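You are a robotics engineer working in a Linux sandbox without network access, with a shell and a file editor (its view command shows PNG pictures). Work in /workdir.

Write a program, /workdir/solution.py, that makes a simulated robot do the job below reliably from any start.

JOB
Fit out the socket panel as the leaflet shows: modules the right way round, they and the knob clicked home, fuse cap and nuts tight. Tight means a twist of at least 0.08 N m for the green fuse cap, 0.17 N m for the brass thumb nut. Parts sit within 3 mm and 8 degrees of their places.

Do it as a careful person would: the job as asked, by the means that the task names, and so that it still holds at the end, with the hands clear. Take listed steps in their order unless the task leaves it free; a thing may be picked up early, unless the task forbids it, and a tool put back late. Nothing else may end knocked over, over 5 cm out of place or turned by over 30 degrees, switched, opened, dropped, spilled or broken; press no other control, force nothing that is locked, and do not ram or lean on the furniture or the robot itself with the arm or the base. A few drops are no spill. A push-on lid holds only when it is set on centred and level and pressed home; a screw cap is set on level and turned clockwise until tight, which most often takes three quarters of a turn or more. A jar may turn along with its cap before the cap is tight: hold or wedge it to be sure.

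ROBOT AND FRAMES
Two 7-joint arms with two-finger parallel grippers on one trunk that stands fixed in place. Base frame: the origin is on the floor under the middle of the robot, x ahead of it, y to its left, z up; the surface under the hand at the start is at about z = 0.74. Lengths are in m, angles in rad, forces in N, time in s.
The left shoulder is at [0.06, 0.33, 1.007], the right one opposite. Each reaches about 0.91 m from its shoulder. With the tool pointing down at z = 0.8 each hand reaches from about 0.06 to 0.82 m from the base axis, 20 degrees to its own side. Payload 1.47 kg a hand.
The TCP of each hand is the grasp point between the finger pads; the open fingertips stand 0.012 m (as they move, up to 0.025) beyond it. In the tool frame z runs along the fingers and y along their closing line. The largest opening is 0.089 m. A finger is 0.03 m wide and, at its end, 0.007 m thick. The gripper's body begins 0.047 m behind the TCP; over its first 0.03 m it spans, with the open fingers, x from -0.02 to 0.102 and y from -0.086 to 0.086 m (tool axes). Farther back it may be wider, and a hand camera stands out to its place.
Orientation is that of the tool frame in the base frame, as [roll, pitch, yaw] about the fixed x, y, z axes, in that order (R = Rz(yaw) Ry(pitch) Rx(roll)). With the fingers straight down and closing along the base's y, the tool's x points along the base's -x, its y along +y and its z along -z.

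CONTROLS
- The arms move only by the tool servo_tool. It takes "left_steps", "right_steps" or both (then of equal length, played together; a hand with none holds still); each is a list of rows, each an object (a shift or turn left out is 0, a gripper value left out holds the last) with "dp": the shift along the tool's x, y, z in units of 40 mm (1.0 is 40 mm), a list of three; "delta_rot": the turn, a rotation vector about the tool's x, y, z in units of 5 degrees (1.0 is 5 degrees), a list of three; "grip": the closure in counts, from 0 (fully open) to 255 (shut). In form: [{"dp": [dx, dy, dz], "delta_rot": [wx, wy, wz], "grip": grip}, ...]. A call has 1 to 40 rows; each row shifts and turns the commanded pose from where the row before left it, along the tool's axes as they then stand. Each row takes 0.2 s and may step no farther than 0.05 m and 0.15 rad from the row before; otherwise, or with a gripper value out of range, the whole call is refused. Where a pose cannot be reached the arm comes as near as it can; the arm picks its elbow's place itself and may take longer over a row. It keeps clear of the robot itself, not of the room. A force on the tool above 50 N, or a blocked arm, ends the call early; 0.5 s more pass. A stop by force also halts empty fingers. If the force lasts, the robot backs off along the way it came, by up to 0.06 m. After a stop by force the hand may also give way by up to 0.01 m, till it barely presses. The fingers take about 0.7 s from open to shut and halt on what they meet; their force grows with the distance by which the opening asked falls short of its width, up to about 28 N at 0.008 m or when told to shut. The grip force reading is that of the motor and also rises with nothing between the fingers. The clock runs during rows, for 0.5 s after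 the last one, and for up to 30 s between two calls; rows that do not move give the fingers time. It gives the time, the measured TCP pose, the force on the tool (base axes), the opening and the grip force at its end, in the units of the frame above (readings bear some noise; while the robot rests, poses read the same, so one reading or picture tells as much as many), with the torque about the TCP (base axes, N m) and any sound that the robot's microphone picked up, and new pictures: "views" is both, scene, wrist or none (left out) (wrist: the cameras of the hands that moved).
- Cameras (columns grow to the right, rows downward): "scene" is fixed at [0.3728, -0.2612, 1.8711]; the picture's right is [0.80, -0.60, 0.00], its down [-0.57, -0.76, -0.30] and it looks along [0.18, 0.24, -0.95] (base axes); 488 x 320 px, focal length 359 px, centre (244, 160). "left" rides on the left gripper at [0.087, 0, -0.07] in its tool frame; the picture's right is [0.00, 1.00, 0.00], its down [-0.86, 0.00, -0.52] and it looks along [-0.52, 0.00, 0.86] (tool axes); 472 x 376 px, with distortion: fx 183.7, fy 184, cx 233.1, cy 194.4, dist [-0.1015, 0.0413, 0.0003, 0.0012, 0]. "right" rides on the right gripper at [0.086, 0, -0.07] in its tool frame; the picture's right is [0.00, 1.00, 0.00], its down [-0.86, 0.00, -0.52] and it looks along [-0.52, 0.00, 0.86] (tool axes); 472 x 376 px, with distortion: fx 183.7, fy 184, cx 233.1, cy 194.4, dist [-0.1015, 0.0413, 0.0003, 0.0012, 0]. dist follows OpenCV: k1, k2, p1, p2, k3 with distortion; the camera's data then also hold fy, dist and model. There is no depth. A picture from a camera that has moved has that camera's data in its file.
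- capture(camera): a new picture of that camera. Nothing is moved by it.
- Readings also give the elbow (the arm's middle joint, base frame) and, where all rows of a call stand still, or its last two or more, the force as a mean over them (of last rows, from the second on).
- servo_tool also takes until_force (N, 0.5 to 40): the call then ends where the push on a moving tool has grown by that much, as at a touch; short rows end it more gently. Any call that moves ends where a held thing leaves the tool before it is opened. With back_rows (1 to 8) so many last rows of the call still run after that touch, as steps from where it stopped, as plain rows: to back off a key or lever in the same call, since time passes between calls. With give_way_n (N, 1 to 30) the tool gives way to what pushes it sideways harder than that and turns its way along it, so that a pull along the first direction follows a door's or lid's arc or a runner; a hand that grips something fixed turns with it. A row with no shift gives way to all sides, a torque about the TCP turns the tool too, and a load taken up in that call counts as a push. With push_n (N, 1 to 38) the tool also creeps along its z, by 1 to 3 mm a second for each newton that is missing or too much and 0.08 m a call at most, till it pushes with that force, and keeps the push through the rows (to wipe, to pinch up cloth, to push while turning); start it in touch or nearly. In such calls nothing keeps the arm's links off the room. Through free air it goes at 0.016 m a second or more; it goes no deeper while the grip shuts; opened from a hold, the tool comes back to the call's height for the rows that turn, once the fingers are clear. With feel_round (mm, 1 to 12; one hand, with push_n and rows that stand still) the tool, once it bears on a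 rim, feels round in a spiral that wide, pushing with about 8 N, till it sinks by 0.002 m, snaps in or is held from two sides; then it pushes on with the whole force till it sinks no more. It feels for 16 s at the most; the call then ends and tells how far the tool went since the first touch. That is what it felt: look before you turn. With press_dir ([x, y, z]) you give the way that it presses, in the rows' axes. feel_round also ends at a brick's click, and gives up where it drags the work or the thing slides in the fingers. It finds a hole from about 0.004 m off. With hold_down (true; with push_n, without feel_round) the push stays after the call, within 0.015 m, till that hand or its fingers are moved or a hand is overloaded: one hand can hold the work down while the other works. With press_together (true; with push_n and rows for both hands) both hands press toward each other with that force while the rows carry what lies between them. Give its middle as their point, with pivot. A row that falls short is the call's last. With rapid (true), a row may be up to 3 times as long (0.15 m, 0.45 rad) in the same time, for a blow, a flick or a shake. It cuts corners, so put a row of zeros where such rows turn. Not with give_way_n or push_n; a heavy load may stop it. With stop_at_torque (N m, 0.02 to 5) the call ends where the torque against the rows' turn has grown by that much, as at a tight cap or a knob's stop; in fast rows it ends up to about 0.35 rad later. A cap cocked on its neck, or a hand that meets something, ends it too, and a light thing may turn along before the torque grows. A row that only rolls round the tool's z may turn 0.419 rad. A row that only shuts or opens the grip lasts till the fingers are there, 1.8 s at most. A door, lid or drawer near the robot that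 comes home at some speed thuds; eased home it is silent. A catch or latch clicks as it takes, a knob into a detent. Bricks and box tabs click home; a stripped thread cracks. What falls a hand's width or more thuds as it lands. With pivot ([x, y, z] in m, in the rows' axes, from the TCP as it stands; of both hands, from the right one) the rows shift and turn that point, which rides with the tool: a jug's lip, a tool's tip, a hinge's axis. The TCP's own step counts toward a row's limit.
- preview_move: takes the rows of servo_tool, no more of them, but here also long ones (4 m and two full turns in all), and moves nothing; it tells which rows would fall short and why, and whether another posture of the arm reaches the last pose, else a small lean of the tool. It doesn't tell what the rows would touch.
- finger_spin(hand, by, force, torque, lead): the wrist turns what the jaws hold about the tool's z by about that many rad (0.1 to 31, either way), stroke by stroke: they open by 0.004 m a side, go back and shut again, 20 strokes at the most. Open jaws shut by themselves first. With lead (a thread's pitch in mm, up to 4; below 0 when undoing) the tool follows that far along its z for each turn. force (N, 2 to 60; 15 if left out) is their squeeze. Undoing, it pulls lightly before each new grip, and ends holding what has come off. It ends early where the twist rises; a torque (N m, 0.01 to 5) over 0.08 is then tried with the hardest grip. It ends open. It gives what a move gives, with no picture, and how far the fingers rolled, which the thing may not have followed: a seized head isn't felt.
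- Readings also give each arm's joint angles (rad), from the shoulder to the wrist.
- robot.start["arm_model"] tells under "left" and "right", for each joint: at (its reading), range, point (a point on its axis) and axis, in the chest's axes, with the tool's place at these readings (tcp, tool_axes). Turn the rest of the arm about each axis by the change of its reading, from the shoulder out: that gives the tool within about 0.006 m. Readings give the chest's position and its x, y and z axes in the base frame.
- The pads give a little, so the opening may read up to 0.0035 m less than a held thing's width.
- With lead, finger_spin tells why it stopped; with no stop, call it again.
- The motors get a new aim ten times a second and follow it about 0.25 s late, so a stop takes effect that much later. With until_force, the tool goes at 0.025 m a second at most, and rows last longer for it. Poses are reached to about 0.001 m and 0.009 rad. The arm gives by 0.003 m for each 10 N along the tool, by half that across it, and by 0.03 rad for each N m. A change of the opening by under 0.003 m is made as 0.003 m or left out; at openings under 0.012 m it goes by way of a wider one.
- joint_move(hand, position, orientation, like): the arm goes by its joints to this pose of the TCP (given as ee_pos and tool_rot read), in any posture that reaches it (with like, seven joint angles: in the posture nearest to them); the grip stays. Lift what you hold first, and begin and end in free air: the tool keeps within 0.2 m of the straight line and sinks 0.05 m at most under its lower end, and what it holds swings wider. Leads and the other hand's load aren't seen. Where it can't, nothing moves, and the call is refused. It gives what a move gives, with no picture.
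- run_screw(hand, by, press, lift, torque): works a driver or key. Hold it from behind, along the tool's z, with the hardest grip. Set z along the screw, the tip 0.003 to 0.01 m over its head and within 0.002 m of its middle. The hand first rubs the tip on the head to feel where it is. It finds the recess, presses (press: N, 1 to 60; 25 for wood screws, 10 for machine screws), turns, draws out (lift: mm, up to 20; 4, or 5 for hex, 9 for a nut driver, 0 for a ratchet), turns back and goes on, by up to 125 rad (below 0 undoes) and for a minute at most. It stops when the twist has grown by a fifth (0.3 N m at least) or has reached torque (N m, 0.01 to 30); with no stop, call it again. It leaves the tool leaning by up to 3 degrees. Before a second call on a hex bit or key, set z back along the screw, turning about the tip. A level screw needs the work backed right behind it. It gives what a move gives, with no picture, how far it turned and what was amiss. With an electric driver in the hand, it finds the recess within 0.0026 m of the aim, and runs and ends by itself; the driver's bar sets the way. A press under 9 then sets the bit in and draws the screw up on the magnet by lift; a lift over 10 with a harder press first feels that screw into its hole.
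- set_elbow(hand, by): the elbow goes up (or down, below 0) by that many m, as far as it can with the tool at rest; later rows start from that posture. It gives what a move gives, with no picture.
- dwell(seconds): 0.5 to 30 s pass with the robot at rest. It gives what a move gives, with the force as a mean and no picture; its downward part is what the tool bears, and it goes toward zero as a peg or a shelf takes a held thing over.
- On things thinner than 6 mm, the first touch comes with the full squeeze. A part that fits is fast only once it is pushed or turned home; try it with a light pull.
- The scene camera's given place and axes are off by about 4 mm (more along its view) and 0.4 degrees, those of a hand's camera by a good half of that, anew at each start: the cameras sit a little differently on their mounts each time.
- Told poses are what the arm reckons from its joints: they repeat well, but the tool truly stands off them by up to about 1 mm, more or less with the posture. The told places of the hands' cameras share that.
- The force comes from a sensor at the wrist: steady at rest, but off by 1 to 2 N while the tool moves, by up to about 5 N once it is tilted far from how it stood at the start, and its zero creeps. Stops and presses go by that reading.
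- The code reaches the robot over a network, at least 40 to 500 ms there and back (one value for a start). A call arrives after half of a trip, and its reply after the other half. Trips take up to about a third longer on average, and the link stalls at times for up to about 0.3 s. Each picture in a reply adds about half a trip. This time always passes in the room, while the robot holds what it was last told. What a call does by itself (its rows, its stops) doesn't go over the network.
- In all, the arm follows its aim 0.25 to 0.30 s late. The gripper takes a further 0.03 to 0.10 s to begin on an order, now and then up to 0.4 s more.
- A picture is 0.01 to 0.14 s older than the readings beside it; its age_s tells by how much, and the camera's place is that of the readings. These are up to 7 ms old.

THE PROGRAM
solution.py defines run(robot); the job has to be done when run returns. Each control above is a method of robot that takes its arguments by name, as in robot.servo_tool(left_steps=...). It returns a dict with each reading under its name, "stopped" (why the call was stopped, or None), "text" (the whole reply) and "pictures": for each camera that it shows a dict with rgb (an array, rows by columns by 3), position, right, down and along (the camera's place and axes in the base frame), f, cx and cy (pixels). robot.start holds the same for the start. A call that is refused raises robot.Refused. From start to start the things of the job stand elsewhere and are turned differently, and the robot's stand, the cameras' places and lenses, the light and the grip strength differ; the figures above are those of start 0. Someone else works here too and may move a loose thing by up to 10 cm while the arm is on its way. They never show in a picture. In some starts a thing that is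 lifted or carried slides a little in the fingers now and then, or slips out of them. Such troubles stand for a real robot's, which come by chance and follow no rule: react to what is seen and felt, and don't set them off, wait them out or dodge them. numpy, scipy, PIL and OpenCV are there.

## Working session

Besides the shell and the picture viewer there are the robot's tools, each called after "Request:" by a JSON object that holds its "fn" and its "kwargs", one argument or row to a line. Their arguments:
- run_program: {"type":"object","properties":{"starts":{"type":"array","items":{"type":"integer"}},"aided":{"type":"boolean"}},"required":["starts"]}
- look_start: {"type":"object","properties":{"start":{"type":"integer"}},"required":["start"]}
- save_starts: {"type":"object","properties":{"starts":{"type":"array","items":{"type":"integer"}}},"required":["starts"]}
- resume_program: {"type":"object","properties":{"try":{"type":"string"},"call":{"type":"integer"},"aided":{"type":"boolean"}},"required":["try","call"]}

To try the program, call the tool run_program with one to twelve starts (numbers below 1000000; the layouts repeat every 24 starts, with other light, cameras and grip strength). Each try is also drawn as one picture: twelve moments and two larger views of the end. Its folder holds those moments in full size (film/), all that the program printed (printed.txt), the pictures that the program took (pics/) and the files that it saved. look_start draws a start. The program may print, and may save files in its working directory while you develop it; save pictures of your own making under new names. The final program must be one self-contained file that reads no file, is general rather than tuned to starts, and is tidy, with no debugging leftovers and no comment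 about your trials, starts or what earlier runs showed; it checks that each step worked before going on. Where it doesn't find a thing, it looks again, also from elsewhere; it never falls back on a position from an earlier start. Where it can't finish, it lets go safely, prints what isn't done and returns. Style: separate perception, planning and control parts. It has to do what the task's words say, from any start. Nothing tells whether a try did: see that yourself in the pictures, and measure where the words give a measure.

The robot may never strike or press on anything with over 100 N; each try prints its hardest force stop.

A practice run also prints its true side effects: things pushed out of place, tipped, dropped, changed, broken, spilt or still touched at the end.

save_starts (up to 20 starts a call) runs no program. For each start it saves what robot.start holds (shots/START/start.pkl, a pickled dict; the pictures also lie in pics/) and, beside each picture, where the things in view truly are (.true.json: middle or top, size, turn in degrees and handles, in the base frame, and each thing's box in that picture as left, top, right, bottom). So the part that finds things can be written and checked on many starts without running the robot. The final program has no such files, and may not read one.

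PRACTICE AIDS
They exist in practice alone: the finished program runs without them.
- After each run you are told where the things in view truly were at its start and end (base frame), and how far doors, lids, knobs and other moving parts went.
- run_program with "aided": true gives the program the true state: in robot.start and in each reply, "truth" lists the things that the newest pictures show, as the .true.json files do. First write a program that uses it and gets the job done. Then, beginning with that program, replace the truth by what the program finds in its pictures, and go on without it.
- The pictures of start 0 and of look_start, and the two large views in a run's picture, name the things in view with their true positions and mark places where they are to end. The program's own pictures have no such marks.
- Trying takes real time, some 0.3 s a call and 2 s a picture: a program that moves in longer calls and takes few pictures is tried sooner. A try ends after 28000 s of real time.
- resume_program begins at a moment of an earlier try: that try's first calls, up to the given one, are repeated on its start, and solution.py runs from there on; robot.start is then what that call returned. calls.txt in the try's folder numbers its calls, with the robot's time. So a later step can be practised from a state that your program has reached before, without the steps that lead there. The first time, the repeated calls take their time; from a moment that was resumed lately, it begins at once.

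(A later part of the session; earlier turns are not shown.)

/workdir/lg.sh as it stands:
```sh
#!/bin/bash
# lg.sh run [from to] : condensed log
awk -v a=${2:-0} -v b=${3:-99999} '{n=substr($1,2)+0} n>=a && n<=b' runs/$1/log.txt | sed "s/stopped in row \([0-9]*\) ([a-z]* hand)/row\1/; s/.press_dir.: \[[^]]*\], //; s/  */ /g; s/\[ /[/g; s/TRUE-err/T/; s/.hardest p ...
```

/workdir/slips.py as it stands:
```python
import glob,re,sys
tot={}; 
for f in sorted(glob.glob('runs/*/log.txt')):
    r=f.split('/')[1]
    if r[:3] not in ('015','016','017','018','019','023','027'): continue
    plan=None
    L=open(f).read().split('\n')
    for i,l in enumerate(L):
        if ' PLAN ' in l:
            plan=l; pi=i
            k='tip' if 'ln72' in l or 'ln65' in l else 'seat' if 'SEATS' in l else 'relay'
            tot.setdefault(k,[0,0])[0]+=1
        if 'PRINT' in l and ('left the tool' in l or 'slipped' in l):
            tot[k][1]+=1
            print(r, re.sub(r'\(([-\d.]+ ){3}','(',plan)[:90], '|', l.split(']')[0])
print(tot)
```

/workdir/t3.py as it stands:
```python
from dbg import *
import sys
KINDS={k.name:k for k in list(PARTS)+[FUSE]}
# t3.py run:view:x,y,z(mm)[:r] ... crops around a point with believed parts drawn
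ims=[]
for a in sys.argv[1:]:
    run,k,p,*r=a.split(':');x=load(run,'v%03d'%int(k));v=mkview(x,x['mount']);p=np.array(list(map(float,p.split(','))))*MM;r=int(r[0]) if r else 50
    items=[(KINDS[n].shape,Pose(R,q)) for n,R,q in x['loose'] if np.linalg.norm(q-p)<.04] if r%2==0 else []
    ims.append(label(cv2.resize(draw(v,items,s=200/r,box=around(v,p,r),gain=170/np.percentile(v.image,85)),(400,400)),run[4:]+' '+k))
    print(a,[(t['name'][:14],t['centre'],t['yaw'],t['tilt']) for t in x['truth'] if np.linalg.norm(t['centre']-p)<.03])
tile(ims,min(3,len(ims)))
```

```bash
cd /workdir && sed -i "s/not in ('015'.*): continue/not in sys.argv[1:]: continue/" slips.py && python3 slips.py 029; ./lg.sh 029_start24 543 625 | cut -c1-170 | grep -v "view\|PANEL"; grep -n "view" runs/029_start31/log.txt | awk -F'[[ ]' '$2>=655 && $2<=740' | cut -c1-40 | tr '\n' ' '; grep "PLAN" runs/029_start31/log.txt | tail -12 | cut -c1-120
```

```text
029_start24 [535 835s] PLAN right (tw90 ln0) w46/60  -> (tw90 ln-0) SEATS 0.08 | [543 847s
029_start24 [875 1475s] PLAN left (tw-45 ln-0) w25/39  -> (tw-60 ln0) SEATS 0.02 | [888 1490s
029_start31 [101 202s] PLAN right (tw-51 ln0) w42/56  -> (tw-90 ln-0) SEATS 0.07 | [110 218s
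029_start31 [380 716s] PLAN left (tw-31 ln0) w32/46  -> (tw-60 ln0) relay 2.18 | [395 740s
029_start31 [658 1282s] PLAN right (tw61 ln50) w25/39  -> (tw120 ln50) relay 4.59 | [667 1296s
029_start31 [701 1357s] PLAN right (tw45 ln-0) w25/39  -> (tw90 ln0) SEATS 0.03 | [710 1372s
029_start31 [720 1389s] PLAN right (tw30 ln-0) w25/39  -> (tw-90 ln-0) SEATS 0.05 | [730 1406s
029_start31 [857 1729s] PLAN right (tw16 ln50) w25/39  -> (tw120 ln50) relay 1.65 | [873 1756s
029_start32 [340 537s] PLAN left (tw-80 ln-18) w32/46  -> (tw255 ln72) relay 1.32 | [352 552s
029_start32 [672 1046s] PLAN right (tw14 ln0) w25/39  -> (tw15 ln-0) SEATS 0.04 | [682 1062s
029_start32 [786 1321s] PLAN right (tw0 ln10) w25/39  -> (tw45 ln10) relay 1.06 | [795 1334s
029_start33 [667 1137s] PLAN right (tw46 ln50) w25/39  -> (tw120 ln50) relay 14.49 | [676 1148s
029_start33 [685 1163s] PLAN right (tw1 ln30) w25/39  -> (tw105 ln30) relay 1.23 | [698 1180s
029_start36 [549 842s] PLAN right (tw15 ln20) w25/39  -> (tw0 ln20) relay 1.12 | [558 857s
{'seat': [172, 6], 'relay': [65, 7], 'tip': [28, 1]}
543 r 2 p [682.8 -8.6 806.4] F [0.2 0.3 0.8] w0.0 [row2: the held thing left the tool]
543 PRINT Trying again: the right arm was row2: the held thing left the tool.
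554 SEARCHED narrow plate [(0.72, , array([687.1, -9.9, 756. ]), T [0.1 0.1 -0. ] yaw -90.0 tilt 0 foot 0.752)]
554 PLAN left (687.1 -6.9 778.4 tw-90 ln8) w46/60 -> (529.0 -26.7 796.4 tw-90 ln8) SEATS 0.09
558 AGAIN True 0.81/0.75 d[-0.4 0.4 -0. ] r[0.0, -0.0, 0.07] T [-0.3 0.5 -0. ] yaw -90.0 tilt 0 foot 0.752
560 l 3 {uf: 5} p [687.1 -6.4 779.1] F [0.1 0.3 0.6] w59.6 
567 HELD 0.72 tool d [0.2 -0.2 0.7] r [-0. -0.2 -0. ] T [-0.7 0.2 0. ] yaw -90.0 tilt 0 foot 0.806
573 l 15 {uf: 4} p [527.9 -26.1 797.1] F [-0.2 0.3 1.2] w46.1 [row15: TOUCH]
573 OFFERED d[0.1 0. -0.5] r[0.22, 0.05, -0.02]
575 ===== the wide plate at 0 mm in the wide row real 774
575 PLAN right (761.4 -9.4 782.0 tw-0 ln20) w13/27 -> (677.5 -9.1 782.0 tw0 ln20) relay 1.54
579 AGAIN True 0.75/0.39 d[0.5 -1.1 -0. ] r[-0.0, -0.0, -0.26] T [0.5 -0.5 -0. ] yaw -90.0 tilt 0 foot 0.752
581 r 4 {uf: 5} p [761.6 -10.6 782.6] F [0.5 0.3 0.4] w26.7 
588 HELD 0.76 tool d [-0.9 -0.2 1.4] r [-0.2 -1.2 0.1] T [-0.1 0.3 0.3] yaw -90.0 tilt 2 foot 0.779
589 r 6 {uf: 5} p [677. -9.4 791.6] F [0.4 0.3 -0.6] w13.2 
590 r 7 {uf: 3} p [677.9 -8.9 783.9] F [0.4 0.7 0.5] w13.2 [row7: TOUCH]
592 PLAN right (679.2 -8.6 775.2 tw90 ln0) w56/70 -> (596.0 -29.7 793.2 tw90 ln0) SEATS 0.69
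595 AGAIN True 0.83/0.33 d[-0. -0.5 -0. ] r[0.0, -0.0, 0.01] T [0.2 -0.1 -0. ] yaw -90.0 tilt 0 foot 0.752
597 r 3 {uf: 5} p [679.5 -9.2 780.4] F [0.2 0.1 1.7] w69.6 [row3: TOUCH]
597 PRINT Trying again: the fingers met something on their way to the wide plate.
598 PLAN left (679.2 -6.3 777.1 tw-90 ln8) w56/70 -> (596.0 -26.9 795.1 tw-90 ln8) SEATS 0.70
602 AGAIN True 0.81/0.34 d[-0.5 1.1 -0. ] r[0.0, 0.0, 0.2] T [-0.3 1.1 -0. ] yaw -90.0 tilt 0 foot 0.752
604 l 3 {uf: 5} p [678.7 -5.4 780.2] F [0.1 0.1 1.7] w70.4 [row3: TOUCH]
604 PRINT Trying again: the fingers met something on their way to the wide plate.
605 PLAN right (678.7 -7.9 775.2 tw90 ln0) w56/70 -> (596.0 -29.7 793.2 tw90 ln-0) SEATS 1.29
608 AGAIN True 0.83/0.33 d[0.7 -0.9 -0. ] r[0.0, -0.0, -0.15] T [0.4 0.2 -0. ] yaw -90.0 tilt 0 foot 0.752
610 r 3 {uf: 5} p [679.5 -8.6 780.3] F [0.1 0. 1.6] w69.6 [row3: TOUCH]
610 PRINT Trying again: the fingers met something on their way to the wide plate.
611 PLAN left (679.4 -6.1 777.1 tw-90 ln8) w56/70 -> (596.0 -26.9 795.1 tw-90 ln8) SEATS 1.30
614 AGAIN True 0.82/0.34 d[-0.7 0.7 -0. ] r[0.0, 0.0, 0.13] T [-0.3 0.8 -0. ] yaw -90.0 tilt 0 foot 0.752
616 l 3 {uf: 5} p [679.1 -5.3 780.1] F [-1.1 0.9 4.9] w70.8 
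623 HELD 0.67 tool d [-0.1 -0. -0.2] r [0. -0.4 -0.1] T [-0.2 1.2 -0.2] yaw -90.0 tilt 0 foot 0.823
977:[662 1288s]   view 77 right 990:[671 1303s]   view 78 right 993:[673 1307s]   view 79 right 998:[677 1316s]   view 80 right 1006:[682 1325s]   view 81 right 1024:[697 1349s]   view 82 right 1034:[704 1362s]   view 83 right 1048:[714 1377s]   view 84 right 1051:[716 1381s]   view 85 right 1057:[720 1389s]   view 86 left 1065:[724 1396s]   view 87 right 1079:[734 1411s]   view 88 right 1084:[737 1417s]   view 89 left 1087:[739 1420s]   view 90 left [589 1109s] PLAN right (772.5 -242.4 769.0 tw14 ln10) w25/39  -> (399.2 -2.5 769.0 tw45 ln10) relay 1.07
[612 1149s] PLAN right (402.2 0.3 768.3 tw45 ln0) w25/39  -> (528.3 -169.9 806.3 tw15 ln-0) SEATS 0.01
[658 1282s] PLAN right (844.7 -215.2 769.3 tw61 ln50) w25/39  -> (378.4 -11.6 769.3 tw120 ln50) relay 4.59
[677 1316s] PLAN right (820.0 -269.8 770.4 tw-0 ln20) w25/39  -> (398.2 -0.0 770.4 tw0 ln20) relay 1.15
[701 1357s] PLAN right (401.9 0.9 768.3 tw45 ln-0) w25/39  -> (595.3 -169.9 806.3 tw90 ln0) SEATS 0.03
[720 1389s] PLAN right (397.1 -104.2 768.3 tw30 ln-0) w25/39  -> (595.3 -169.9 806.3 tw-90 ln-0) SEATS 0.05
[739 1420s] PLAN right (412.5 -167.6 768.3 tw30 ln0) w25/39  -> (595.3 -169.9 806.3 tw0 ln0) SEATS 0.32
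[785 1549s] PLAN right (873.0 -226.0 769.3 tw45 ln50) w25/39  -> (375.9 -7.3 769.3 tw120 ln50) relay 1.87
[809 1588s] PLAN left (371.3 0.1 768.3 tw-45 ln-0) w25/39  -> (528.1 210.1 806.3 tw-15 ln-0) SEATS 0.01
[857 1729s] PLAN right (908.4 -287.7 769.3 tw16 ln50) w25/39  -> (378.4 -11.6 769.3 tw120 ln50) relay 1.65
[883 1779s] PLAN right (418.6 -179.5 770.2 tw70 ln-18) w25/39  -> (346.3 -17.2 765.3 tw105 ln72) relay 1.32
[905 1816s] PLAN left (342.0 0.1 768.3 tw-45 ln-0) w25/39  -> (595.1 210.1 806.3 tw-60 ln-0) SEATS 0.02
```

```bash
cd /workdir && ALL=1 ./lg.sh 029_start33 667 677 | grep -v TRIM | cut -c1-170; ALL=1 ./lg.sh 029_start31 661 668 | grep -v TRIM | cut -c1-170; n=$(grep " view " runs/029_start33/log.txt | awk -F'[[ ]' '$2>=668' | head -1 | awk '{print $4}'); m=$(grep " view " runs/029_start31/log.txt | awk -F'[[ ]' '$2>=884' | head -1 | awk '{print $4}'); p=$(grep "PLAN" runs/029_start33/log.txt | grep "^.667" | sed 's/.*PLAN right (\([0-9.]*\) \([-0-9.]*\).*/\1,\2/'); python3 t3.py 029_start33:$n:$p,746:151 029_start31:77:851,-203,746:151 029_start31:$m:420,-175,752:31
```

```text
667 r 3 p [596. -219.6 851.8] F [0.1 0.9 0.5] w30.9 
667 ===== the thumb nut at 190 mm in the narrow row real 966
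667 PLAN right (850.8 -366.8 769.3 tw46 ln50) w25/39 -> (379.5 -11.6 769.3 tw120 ln50) relay 14.49
668 r 1 p [596. -219.5 851.5] F [0.2 0.9 0.4] w38.9 
669 joint r 0 p [850.6 -367.1 903.6] F [0.4 0.5 0.9] w38.9 
670 r 4 p [850.8 -367.2 813.7] F [0.4 0.6 1. ] w38.9 
671 view 70 right
671 AGAIN True 0.80/0.57 d[-0.5 -0.2 0. ] r[0.0, 0.0, 0.0] 
672 r 2 p [850.2 -366.7 785.2] F [0.5 0.6 0.9] w38.9 
673 r 5 {uf: 5} p [850.1 -366.7 769.2] F [0.4 0.8 1.1] w38.9 
674 r 1 p [850.1 -366.7 769.3] F [0.4 0.9 1.1] w23.9 
675 r 2 p [850.3 -366.7 799. ] F [0.5 0.5 0.7] w23.9 
676 r 3 p [850.8 -366.5 850.1] F [0.3 0.7 1.1] w0.0 [row3: the held thing left the tool]
676 PRINT Trying again: the right arm was row3: the held thing left the tool.
677 r 2 p [850.7 -366.7 879. ] F [0.4 0.8 1.1] w0.0 
661 r 3 p [844.4 -214.8 814.2] F [0.8 0.3 -0.1] w39.5 
662 view 77 right
662 AGAIN True 0.73/0.54 d[-0.2 -0.4 0. ] r[0.0, 0.0, 0.0] 
663 r 2 p [844.3 -214.8 786.2] F [0.7 0.3 -0.1] w39.5 
664 r 5 {uf: 5} p [844.7 -215.2 768.9] F [0.7 0.3 -0.1] w39.5 
665 r 1 p [844.6 -215.3 768.8] F [0.7 0.3 0.1] w24.9 
666 r 2 p [844.3 -214.7 798.5] F [0.8 0.4 -0.2] w24.9 
667 r 1 p [844.9 -215.1 803.6] F [0.5 0.4 0.1] w0.0 [row1: the held thing left the tool]
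667 PRINT Trying again: the right arm was row1: the held thing left the tool.
668 r 2 p [844.7 -215.1 833.3] F [0.6 0.4 -0.4] w0.0 
029_start33:70:850.8,-366.8,746:151 []
029_start31:77:851,-203,746:151 []
029_start31:101:420,-175,752:31 []
```

View /workdir/v/a.png

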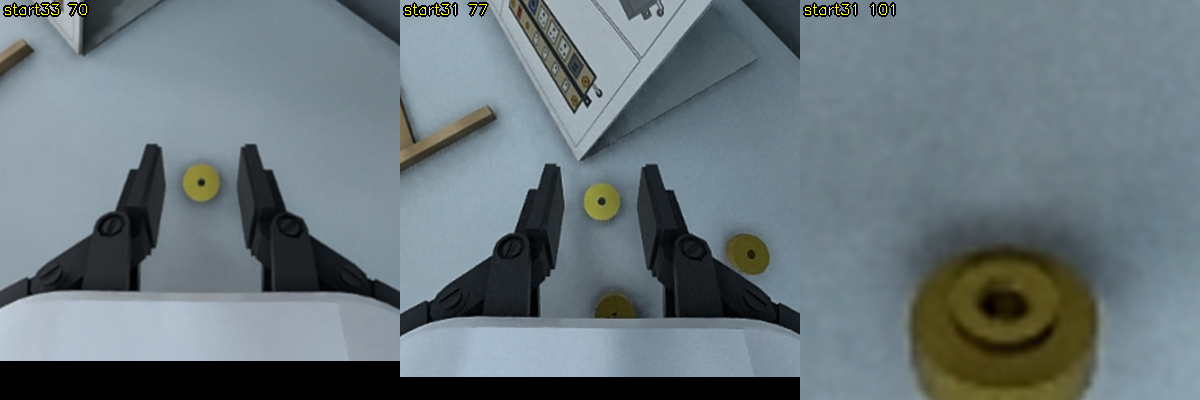

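```bash
cd /workdir && ls && wc -l src/*.py && cat build.sh
```

```text
build.sh
dbg.py
dev.py
e.py
ed.py
exp_drop.py
exp_flip.py
exp_slip.py
exp_twist.py
fitpanel.py
geo.py
lg.sh
lib0.py
log.txt
meas.py
meas2.py
meas3.py
meas4.py
pics
prep.py
rep.py
res.py
runs
shots
slips.py
sol.py
solution.py
src
src_015
src_017
src_021
src_023
src_027
src_029
st.py
start0
sv.py
t1.py
t10.py
t11.py
t12.py
t13.py
t14.py
t15.py
t16.py
t17.py
t2.py
t3.py
t4.py
t5.py
t6.py
t7.py
t8.py
t9.py
tag2.pkl
tag2.py
tagain.py
tbench.py
tcarry.py
tdet.py
tfuse0.py
tfuse1.py
tfuse2.py
tfuse3.py
tfuse4.py
th.py
thd.py
tnut.py
tperch.py
tpil.py
tplan.py
tplate.py
tstand.py
tsur.py
up.py
v
   196 src/10_head.py
   142 src/15_things.py
    34 src/17_hand.py
   205 src/20_view.py
    92 src/25_panel.py
   356 src/27_parts.py
   147 src/29_bench.py
   481 src/30_plan.py
   166 src/40_control.py
   459 src/50_job.py
  2278 total
#!/bin/sh
cd /workdir; cat src/*.py > sol.py; cp sol.py solution.py
[ "$1" = dev ] && cat dev.py >> solution.py
exit 0
```

```bash
cd /workdir && cat src/50_job.py
```

```text
# ======================================================================================================
# The job
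# ======================================================================================================

PARTS = {SOCKET: 3, CHARGER: 1, TIMER: 1, WHITE_SWITCH: 4, RED_SWITCH: 1, PILOT: 1, KNOB: 1, FUSE_STAND: 1,
         CAP: 1, NARROW_PLATE: 1, WIDE_PLATE: 1, NUT: 4}

# For the left hand, in the panel's frame: the TCP's place and height, the hand's twist and its lean.
SURVEY = [(-0.12, 0.10, 0.90, 110, 0), (0.02, 0.07, 0.90, 10, 0), (0.04, 0.18, 0.90, -110, 0),
          (0.24, 0.39, 0.90, 0, 30), (0.06, 0.34, 0.90, 0, 30), (-0.12, 0.32, 0.90, 0, 15)]
AFIELD = {"left": [(-0.17, 0.55, 0.92, -15, 0), (-0.19, 0.72, 0.92, 0, 15)], "right": []}


class GivenUp(Exception):
    """A step cannot be done."""


class Job:
    def __init__(self, robot):
        self.robot = robot
        self.arms = {side: Arm(robot, side) for side in SIDES}
        self.wanted = {**PARTS, FUSE: 1}
        self.bench = None
        self.done = []
        self.random = np.random.default_rng(0)
        self.held = None  # the part in a hand, with its grasp

    # ---- getting about

    def travel(self, arm, goal, room, opening=None, load=None):
        """Brings the arm to the goal, with the other one parked. load holds the points of a held part."""
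        for other in self.arms.values():
            if other is not arm:
                self.park(other, room)
        self.route(arm, goal, room, opening, load)

    @staticmethod
    def route(arm, goal, room, opening=None, load=None):
        plan = plan_route if load is None else plan_carry
        route = plan(arm.chain, arm.joints, arm.pose, goal, room, opening or arm.opening, load)
        if route is None:
            raise Mishap(f"there is no clear way for the {arm.side} arm")
        rise, swings = route
        if rise:
            arm.rise(rise)
        if opening and abs(opening - arm.opening) > 2 * MM:
            arm.set_opening(opening)
        for pose, joints in swings:
            arm.swing(pose, joints)
        if arm.aim.p[2] > goal.p[2]:
            arm.move(goal, rest=1)
        arm.trim(goal, 4 * MM, 3 * DEG, 1)

    def park(self, arm, room):
        if not arm.parked:
            self.route(arm, Pose(hand_turn(0, 0), PARKING[arm.side]), room)
            arm.parked = True

    # ---- looking

    def look_round(self, arm, stops, wander=0.0):
        """Views of this arm's half of the bench from those stops that are clear, or from up to wander beside them."""
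        room, views = Room(self.bench), []
        mirror = 1 if arm.side == "left" else -1
        for far, left, z, twisted, lean in stops:
            place = np.r_[self.bench.panel((far, mirror * (left - wander * self.random.random()), 0))[:2], z]
            pose = hand_pose(arm.side, place, mirror * twisted * DEG, lean * DEG)
            if room.headroom(pose, FULL_OPENING) < 0.05:
                self.travel(arm, pose.shifted(max(room.headroom(pose, FULL_OPENING), 0) * EZ), room, FULL_OPENING)
                views.append(arm.look())
        return views

    def survey(self):
        """Finds the panel, calibrates the hand cameras on it, and finds the parts."""
        views = [View(self.robot.start["pictures"]["scene"])] + [arm.start_view for arm in self.arms.values()]
        for arm in self.arms.values():
            place = np.array([0.42, 0.8 * SHOULDERS[arm.side][1], 1.04])
            towards = azimuth(arm.side, place)
            arm.move(Pose(turn(wrap(towards - azimuth(arm.side, arm.aim.p)) * EZ) @ arm.aim.R, place))
            ready = Pose(hand_turn(towards, 0), place)
            arm.swing(ready, arm.chain.posture(ready))
        panel = find_panel(views) or find_panel(views + [arm.look() for arm in self.arms.values()])
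        if panel is None:
            raise GivenUp("the panel was not found")
        self.bench, views, panels = Bench(panel), [], []
        for arm in self.arms.values():
            own = self.look_round(arm, SURVEY)
            arm.mount, panel = calibrate(own, self.bench.panel)
            views += own + self.look_round(arm, AFIELD[arm.side])
            panels.append(np.r_[panel.p, heading(panel.R[:, 0])])
        self.bench = Bench(level_pose(*np.mean(panels, axis=0)))
        self.bench.find_parts(PARTS, views, self.bench.panel.p, 1.5)
        self.bench.find_surroundings(views)

    def look_at(self, point, direction, distance, part=None):
        """A view of the point, or of the part there; no two of them are taken from quite the same direction."""
        room, direction = Room(self.bench), unit(unit(direction) + self.random.normal(0, 0.1, 3))
        side, pose = plan_look(point, direction, distance, self.arms["left"].camera, room, self.bench.heights(part))
        self.travel(self.arms[side], pose, room, FULL_OPENING)
        return self.arms[side].look()

    def look_closely(self, point, spread, distance):
        """Three views of the point from all round, each about spread off the vertical."""
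        return [self.look_at(point, EZ + spread * side, distance) for side in circle(2000, 0, count=3)]

    def find_in(self, kind, views, near, radius):
        """Looks for parts of the kind about the point near, on the bench and then on other things."""
        if kind is FUSE and self.bench.sees_fuse_in_stand(views):
            return True
        if self.bench.find_parts({kind: self.wanted[kind]}, views, near, radius):
            return True
        guesses = [] if kind in PLATES else self.bench.perches(kind, views, near)[:3]
        return any(self.bench.find_perched(guess, self.look_closely(guess.centre, 0.55, 0.19)) for guess in guesses)

    def search(self, kind, near=None):
        """Looks for parts of the kind: first around the point near, then all over the bench."""
        if near is not None:
            near = np.r_[near[:2], TABLE_Z]
            if self.find_in(kind, self.look_closely(near, 0.35, 0.27), near, 0.25):
                return
        views = [view for arm in self.arms.values() for view in self.look_round(arm, SURVEY + AFIELD[arm.side], 0.08)]
        self.find_in(kind, views, self.bench.panel.p if near is None else near, 1.5)

    def lose(self, part):
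        """Forgets a part that is not where it was thought to be, and looks for it."""
        self.bench.loose.remove(part)
        self.search(part.kind, part.centre)

    def inspect(self, part):
        """Looks at the part from one side after another until its way round is known."""
        for _ in range(8):
            if part.sure:
                return
            face = part.pose.R[:, 2]
            if part.kind.marks and face[2] < -0.5:
                break
            if part.kind.round and abs(face[2]) > 0.5:
                direction = EZ + 0.7 * unit(SHOULDERS["left"] - part.centre)
            else:
                direction = EZ if part.kind is PILOT else 1.2 * EZ + face
            if not find_again(part, self.bench.view_of(part, self.look_at(part.centre, direction, 0.16, part))):
                self.lose(part)
                raise Mishap(f"the {part.kind.name} is not where it was")
            orient(part)

    # ---- taking and putting down

    def confirm(self, part, view):
        """Checks in a view from close by that the part still lies where and as it was planned."""
        before, view = part.pose, self.bench.view_of(part, view)
        if not find_again(part, view, self.bench.shapes(part)):
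            self.lose(part)
            raise Mishap(f"the {part.kind.name} is not where it was")
        if np.linalg.norm(part.pose.p - before.p) > 7 * MM:
            part.views, part.sure = [view], part.kind in PLATES
            raise Mishap(f"the {part.kind.name} has been moved")
        if part.kind.marks and part.upright and face_evidence(part.kind, part.pose, [view]) < 0:
            part.views = [view]
            orient(part)
            if np.linalg.norm(turn_vector(before.R.T @ part.pose.R)) > 30 * DEG:
                raise Mishap(f"the {part.kind.name} lies another way round")

    def approach(self, part, grasp, room):
        """Brings the open fingers round the part; gives the pose that they were aimed at."""
        arm = self.arms[grasp.side]
        self.travel(arm, (part.pose * grasp.hold).shifted(HOVER * EZ), room, grasp.opening)
        if not part.perched:
            self.confirm(part.stand or part, arm.look())
        if part.stand:
            part.pose.p = part.stand.pose(FUSE_IN_STAND.p)
        goal = part.pose * grasp.hold
        above = goal.shifted((part.corners[:, 2].max() + 6 * MM - goal(finger_points(grasp.opening))[:, 2].min()) * EZ)
        arm.move(above, rest=1)
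        arm.trim(above)
        thin = np.ptp(part.corners[:, 2]) < 7 * MM  # then the fingertips have to stand on the bench
        if arm.feel_down(goal.shifted(-2 * MM * thin * EZ), 5, 2 * MM if thin else 4 * MM):
            if arm.pose.p[2] - goal.p[2] > (6 if part.perched else 3) * MM:
                raise Mishap(f"the fingers met something on their way to the {part.kind.name}")
            if not thin:
                arm.rise(MM)
        return goal

    def pick(self, part, grasp, room):
        """Takes the part and lifts it."""
        arm = self.arms[grasp.side]
        goal = self.approach(part, grasp, room)
        arm.set_opening(0)
        if part.stand:
            part.stand, self.bench.fuse_in_stand = None, False
            self.bench.loose.append(part)
        if arm.opening < 0.5 * part.kind.size.min() if grasp.askew else abs(arm.opening - grasp.width) > 4 * MM:
            arm.set_opening(max(grasp.opening, arm.opening + 4 * MM))
            arm.rise()
            self.lose(part)
            raise Mishap(f"the fingers did not close on the {part.kind.name} as planned")
        stood_off = goal.R.T @ (arm.pose.p - goal.p) * (1, 0, 1)  # the pads centre the part between them
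        grasp.hold, grasp.width = grasp.hold * Pose(p=stood_off), arm.opening
        if part.kind in PLATES and arm.opening < 0.02 and abs(grasp.hold.R[1, 1]) < 0.5:  # held by its faces
            face, pad = part.pose.R[:, 2], goal.R[:, 1]
            grasp.hold = part.pose.turned(turn_onto(face, pad * np.sign(pad @ face)), part.centre).inverse() * goal
        if part.perched and arm.feel_down(arm.aim.shifted(0.02 * EZ), 7):
            arm.set_opening(max(grasp.opening, arm.opening + 4 * MM))
            raise Mishap(f"what was taken for the {part.kind.name} does not come away")
        self.held = part, grasp
        arm.rise(0.03)

    def carry(self, part, grasp, end, height, room):
        """Brings the held part to this height over its end pose and looks how it is held; gives the view."""
        arm = self.arms[grasp.side]
        self.travel(arm, end.shifted(height * EZ) * grasp.hold, room, load=grasp.hold.inverse()(part.kind.skin))
        if arm.opening < 0.5 * grasp.width:
            raise Mishap(f"the {part.kind.name} has slipped out")
        view = arm.look()
        part.pose = find_held(part.kind, arm.pose * grasp.hold.inverse(), view)
        grasp.hold = part.pose.inverse() * arm.pose
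        return view

    def let_go(self, grasp, gap, aside=0.0):
        arm = self.arms[grasp.side]
        arm.set_opening(grasp.width + 2 * gap)
        self.held = None
        arm.move(arm.aim.shifted(HOVER * EZ + aside), step=0.02)

    def set_down(self, part, grasp, end, room):
        """Puts the held part on the bench. A plate that is held on edge is tipped onto its back."""
        arm, unsure = self.arms[grasp.side], (20 if grasp.askew else 6) * MM
        self.carry(part, grasp, end, 0.03, room)
        goal, floor = end * grasp.hold, end(part.kind.body.corners)[:, 2].min()
        if not arm.feel_down(goal.shifted(8 * MM * EZ), 5):
            arm.feel_down(goal.shifted(-unsure * EZ), 3, 2 * MM)
        if arm.pose.p[2] - goal.p[2] > unsure + 6 * MM:
            raise Mishap(f"something lies where the {part.kind.name} was to be put down")
        part.pose = resting(part.kind, end.R, (arm.pose * grasp.hold.inverse())(part.kind.body.centre), floor)
        part.views, part.sure = [], part.sure and not grasp.askew
        on_edge = part.kind in PLATES and abs(end.R[2, 2]) < 0.5
        self.let_go(grasp, 6 * MM, -0.06 * on_edge * end.R[:, 2] * (1, 1, 0))
        if grasp.askew:
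            self.lose(part)

    def put_aside(self, part, grasp, failed):
        """Puts the held part on the bench wherever there is room, and looks how it has come to lie."""
        room, grasp.askew = Room(self.bench, part, failed), True
        places = plan_setting_down(part.kind, grasp, lean_to_camera(self.arms[grasp.side].pose), room, 12)
        if not places:
            raise GivenUp(f"there is no place to put down the {part.kind.name}")
        failed.append(places[0][1] * grasp.hold)
        self.set_down(part, grasp, places[0][1], room)
        failed.pop()

    # ---- fitting

    def offer(self, part, grasp, seat, end, room):
        """Lowers the held part onto its seat until it bears; gives the tool's pose for the part fully home."""
        arm, entry = self.arms[grasp.side], (seat.rim - seat.foot) * MM
        in_panel = self.bench.panel.inverse() * end
        view = self.carry(part, grasp, end, entry + 0.016, room)
        view = view.behind([(part.kind.shape, part.pose)])
        panel = self.bench.locate_panel(view, seat.pose.p, 0.3 if part.kind in PLATES else 0.11)
        home = panel * in_panel * grasp.hold
        above = home.shifted((entry + 4 * MM) * EZ)
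        arm.move(above, step=0.01, rest=1)
        if part.kind in PLATES:
            arm.trim(above, 0.4 * MM, 0.15 * DEG, 4)
        else:
            arm.trim(above)
        arm.heard = ""
        arm.feel_down(home.shifted(-4 * MM * EZ), 4, 2 * MM)
        return home

    def insert(self, part, grasp, seat, end, room):
        """Brings the held part into the mouth of its seat; gives the pose that the part has when it is home."""
        arm = self.arms[grasp.side]
        for _ in range(3):
            home = self.offer(part, grasp, seat, end, room)
            if arm.pose.p[2] - home.p[2] > seat.entered * MM or seat.kind is NUT:
                arm.feel_in(10, 4)
            if arm.pose.p[2] - home.p[2] < seat.entered * MM:
                return home * grasp.hold.inverse()
            arm.rise(0.02)
        raise Mishap(f"{seat} did not go in")

    def feel_seated(self, part, seat):
        """Checks with the shut fingertips that the part is down in its seat, and presses one home that clicks."""
        room = Room(self.bench)
        side, pose = plan_touch(part.pose(part.kind.shape.high * EZ), room)
        arm = self.arms[side]
        self.travel(arm, pose.shifted(0.03 * EZ), room, MM)
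        touched = arm.feel_down(pose.shifted(-8 * MM * EZ), 3, 3 * MM)
        if touched and seat.fastening == "click":
            arm.press(38, 2.6)
            arm.ease_off()
        proud = arm.pose.p[2] - pose.p[2]
        arm.rise()
        if not touched:
            self.lose(part)
            raise Mishap(f"{seat} is not in its place")
        if proud > 2 * MM:
            part.pose = part.pose.shifted(proud * EZ)
            raise Mishap(f"{seat} is not fully down")

    def stroke(self, part, grasp, seat, turned, angle, step, torque):
        """Turns a part on its thread by half a turn; gives how far it went and whether the twist has risen to torque.

        The stroke begins and ends with the fingers across the panel, where they have room to open.
        """
        arm, lead = self.arms[grasp.side], seat.pitch * MM / (2 * np.pi)
        height = part.kind.grip_height * MM + fingertip(grasp.width) + max(2 * np.pi * seat.turns - turned, 0) * lead
        start = Pose(hand_turn(heading(self.bench.panel.R[:, 0]) + angle / 2, 0), part.pose.p + height * EZ)
        if not arm.reach_round(start, grasp.width + 6.5 * MM, 9 * MM):
            return 0.0, False
        rolled, risen = arm.wring(angle, angle * lead, step, torque)
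        if arm.opening < 0.5 * grasp.width:
            raise Mishap(f"{seat} is gone")
        return rolled, risen

    def screw_home(self, part, grasp, seat):
        """Turns the held part down until it twice stands its torque; if that comes too soon or never, takes it off."""
        arm, full = self.arms[grasp.side], 2 * np.pi * seat.turns
        turned, stood = 0.0, 0
        for _ in range(2 * seat.turns + 8):
            step = 0.4 if turned < full - 4 else 0.12
            margin = 1.5 if turned < full + 4 else 1.2  # weak fingers slip before they reach the first
            rolled, risen = self.stroke(part, grasp, seat, turned, np.pi, step, margin * seat.torque)
            turned, stood = turned + rolled, stood + 1 if risen else 0
            if stood == 2:
                break
        if stood == 2 and turned > 0.85 * full:
            return self.let_go(grasp, 3 * MM)
        for left in np.arange(min(turned, full), -2 * np.pi, -np.pi):
            self.stroke(part, grasp, seat, left, -np.pi, 0.4, 1.0)
        if arm.go(arm.aim.shifted(0.012 * EZ), step=3 * MM, until_force=6):
            raise Mishap(f"{seat} did not screw down")
        self.let_go(grasp, 3 * MM)
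        raise GivenUp(f"{seat} is stuck on its thread")

    def fit(self, part, grasp, seat, end, room):
        """Brings the held part home in its seat and lets go of it."""
        arm = self.arms[grasp.side]
        part.pose = self.insert(part, grasp, seat, end, room)
        if seat.fastening == "thread":
            return self.screw_home(part, grasp, seat)
        if seat.fastening == "click":
            for _ in range(2):
                if "snap" not in arm.heard:
                    arm.press(38, 2.6)
            arm.ease_off()
        self.let_go(grasp, 3.5 * MM)
        if part.kind not in PLATES and "snap" not in arm.heard:
            self.feel_seated(part, seat)

    # ---- the steps of the leaflet

    def next_part(self, seat):
        """The loose part for the seat; the fuse is given as it stands in its stand."""
        def sought():
            return FUSE_STAND if seat.kind is FUSE and self.bench.fuse_in_stand else seat.kind

        for _ in range(3):
            if not self.bench.of_kind(sought()):
                self.search(sought())
        if not self.bench.of_kind(sought()):
            raise GivenUp(f"the {seat.kind.name} was not found")
        in_front = np.array([self.bench.panel.p[0] - 0.16, 0, TABLE_Z])
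        part = min(self.bench.of_kind(sought()), key=lambda p: np.linalg.norm(p.centre - in_front) - p.perched)
        return Part(FUSE, part.pose * FUSE_IN_STAND, sure=True, stand=part) if part.kind is FUSE_STAND else part

    def recover(self, failed):
        """Lifts the hands clear; puts down a part that is still held, and looks for one that has fallen."""
        for arm in self.arms.values():
            if not arm.parked:
                arm.aim = arm.pose
                arm.rise(0.03)
        for part in [part for part in self.bench.loose if part.perched and not self.held]:
            self.lose(part)
        if self.held:
            part, grasp = self.held
            arm = self.arms[grasp.side]
            part.pose = arm.pose * grasp.hold.inverse()
            if arm.opening > 0.5 * grasp.width:
                return self.put_aside(part, grasp, failed)
            self.held = None
            self.lose(part)

    def advance(self, seat, failed):
        """Makes the next move with a part for the seat; tells whether the part is now fitted.

        The pose that the hand is on its way to is kept in failed until it has done its work there.
        """
        part = self.next_part(seat)
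        self.inspect(part)
        room = Room(self.bench, part.stand or part, failed)
        move = plan_move(part, seat, room)
        if move is None:
            raise GivenUp(f"the {part.kind.name} is out of reach")
        failed.append(part.pose * move.grasp.hold)
        self.pick(part, move.grasp, room)
        failed.pop()
        if move.end is None:
            self.put_aside(part, move.grasp, failed)
            return False
        failed.append(move.end * move.grasp.hold)
        if move.seats:
            self.fit(part, move.grasp, seat, move.end, room)
            self.bench.loose.remove(part)
        else:
            self.set_down(part, move.grasp, move.end, room)
        failed.pop()
        return move.seats

    def fill(self, seat):
        """Does one step of the leaflet."""
        troubled, failed = False, []
        for _ in range(24):
            try:
                if troubled:
                    self.recover(failed)
                troubled = False
                if self.advance(seat, failed):
                    self.bench.fitted.append((seat.kind, seat.pose))
                    self.wanted[seat.kind] -= 1
                    self.done.append(seat)
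                    return
            except Mishap as mishap:
                print(f"Trying again: {mishap}.")
                troubled = True
        raise GivenUp(f"{seat} could not be fitted")

    def release(self):
        """Lowers a part that is still held until it bears, and lets go of it."""
        if self.held:
            grasp = self.held[1]
            arm = self.arms[grasp.side]
            arm.aim = arm.pose
            arm.feel_down(arm.pose.shifted((TABLE_Z - arm.pose.p[2]) * EZ), 3)
            self.let_go(grasp, 6 * MM)

    def finish(self):
        """Leaves both hands empty and clear of the work."""
        steps = [self.release] + [lambda arm=arm: self.park(arm, Room(self.bench)) for arm in self.arms.values()]
        for step in steps if self.bench else ():
            try:
                step()
            except Mishap as mishap:
                print(f"While clearing away: {mishap}.")


def run(robot):
    job = Job(robot)
    try:
        job.survey()
        for seat in LEAFLET:
            job.fill(seat)
    except (GivenUp, Mishap) as reason:
        print(f"Stopping: {reason}.")
    job.finish()
    left = [seat.kind.name for seat in LEAFLET if seat not in job.done]
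    print("Not fitted: " + ", ".join(left) + "." if left else "The panel is fitted out.")
```

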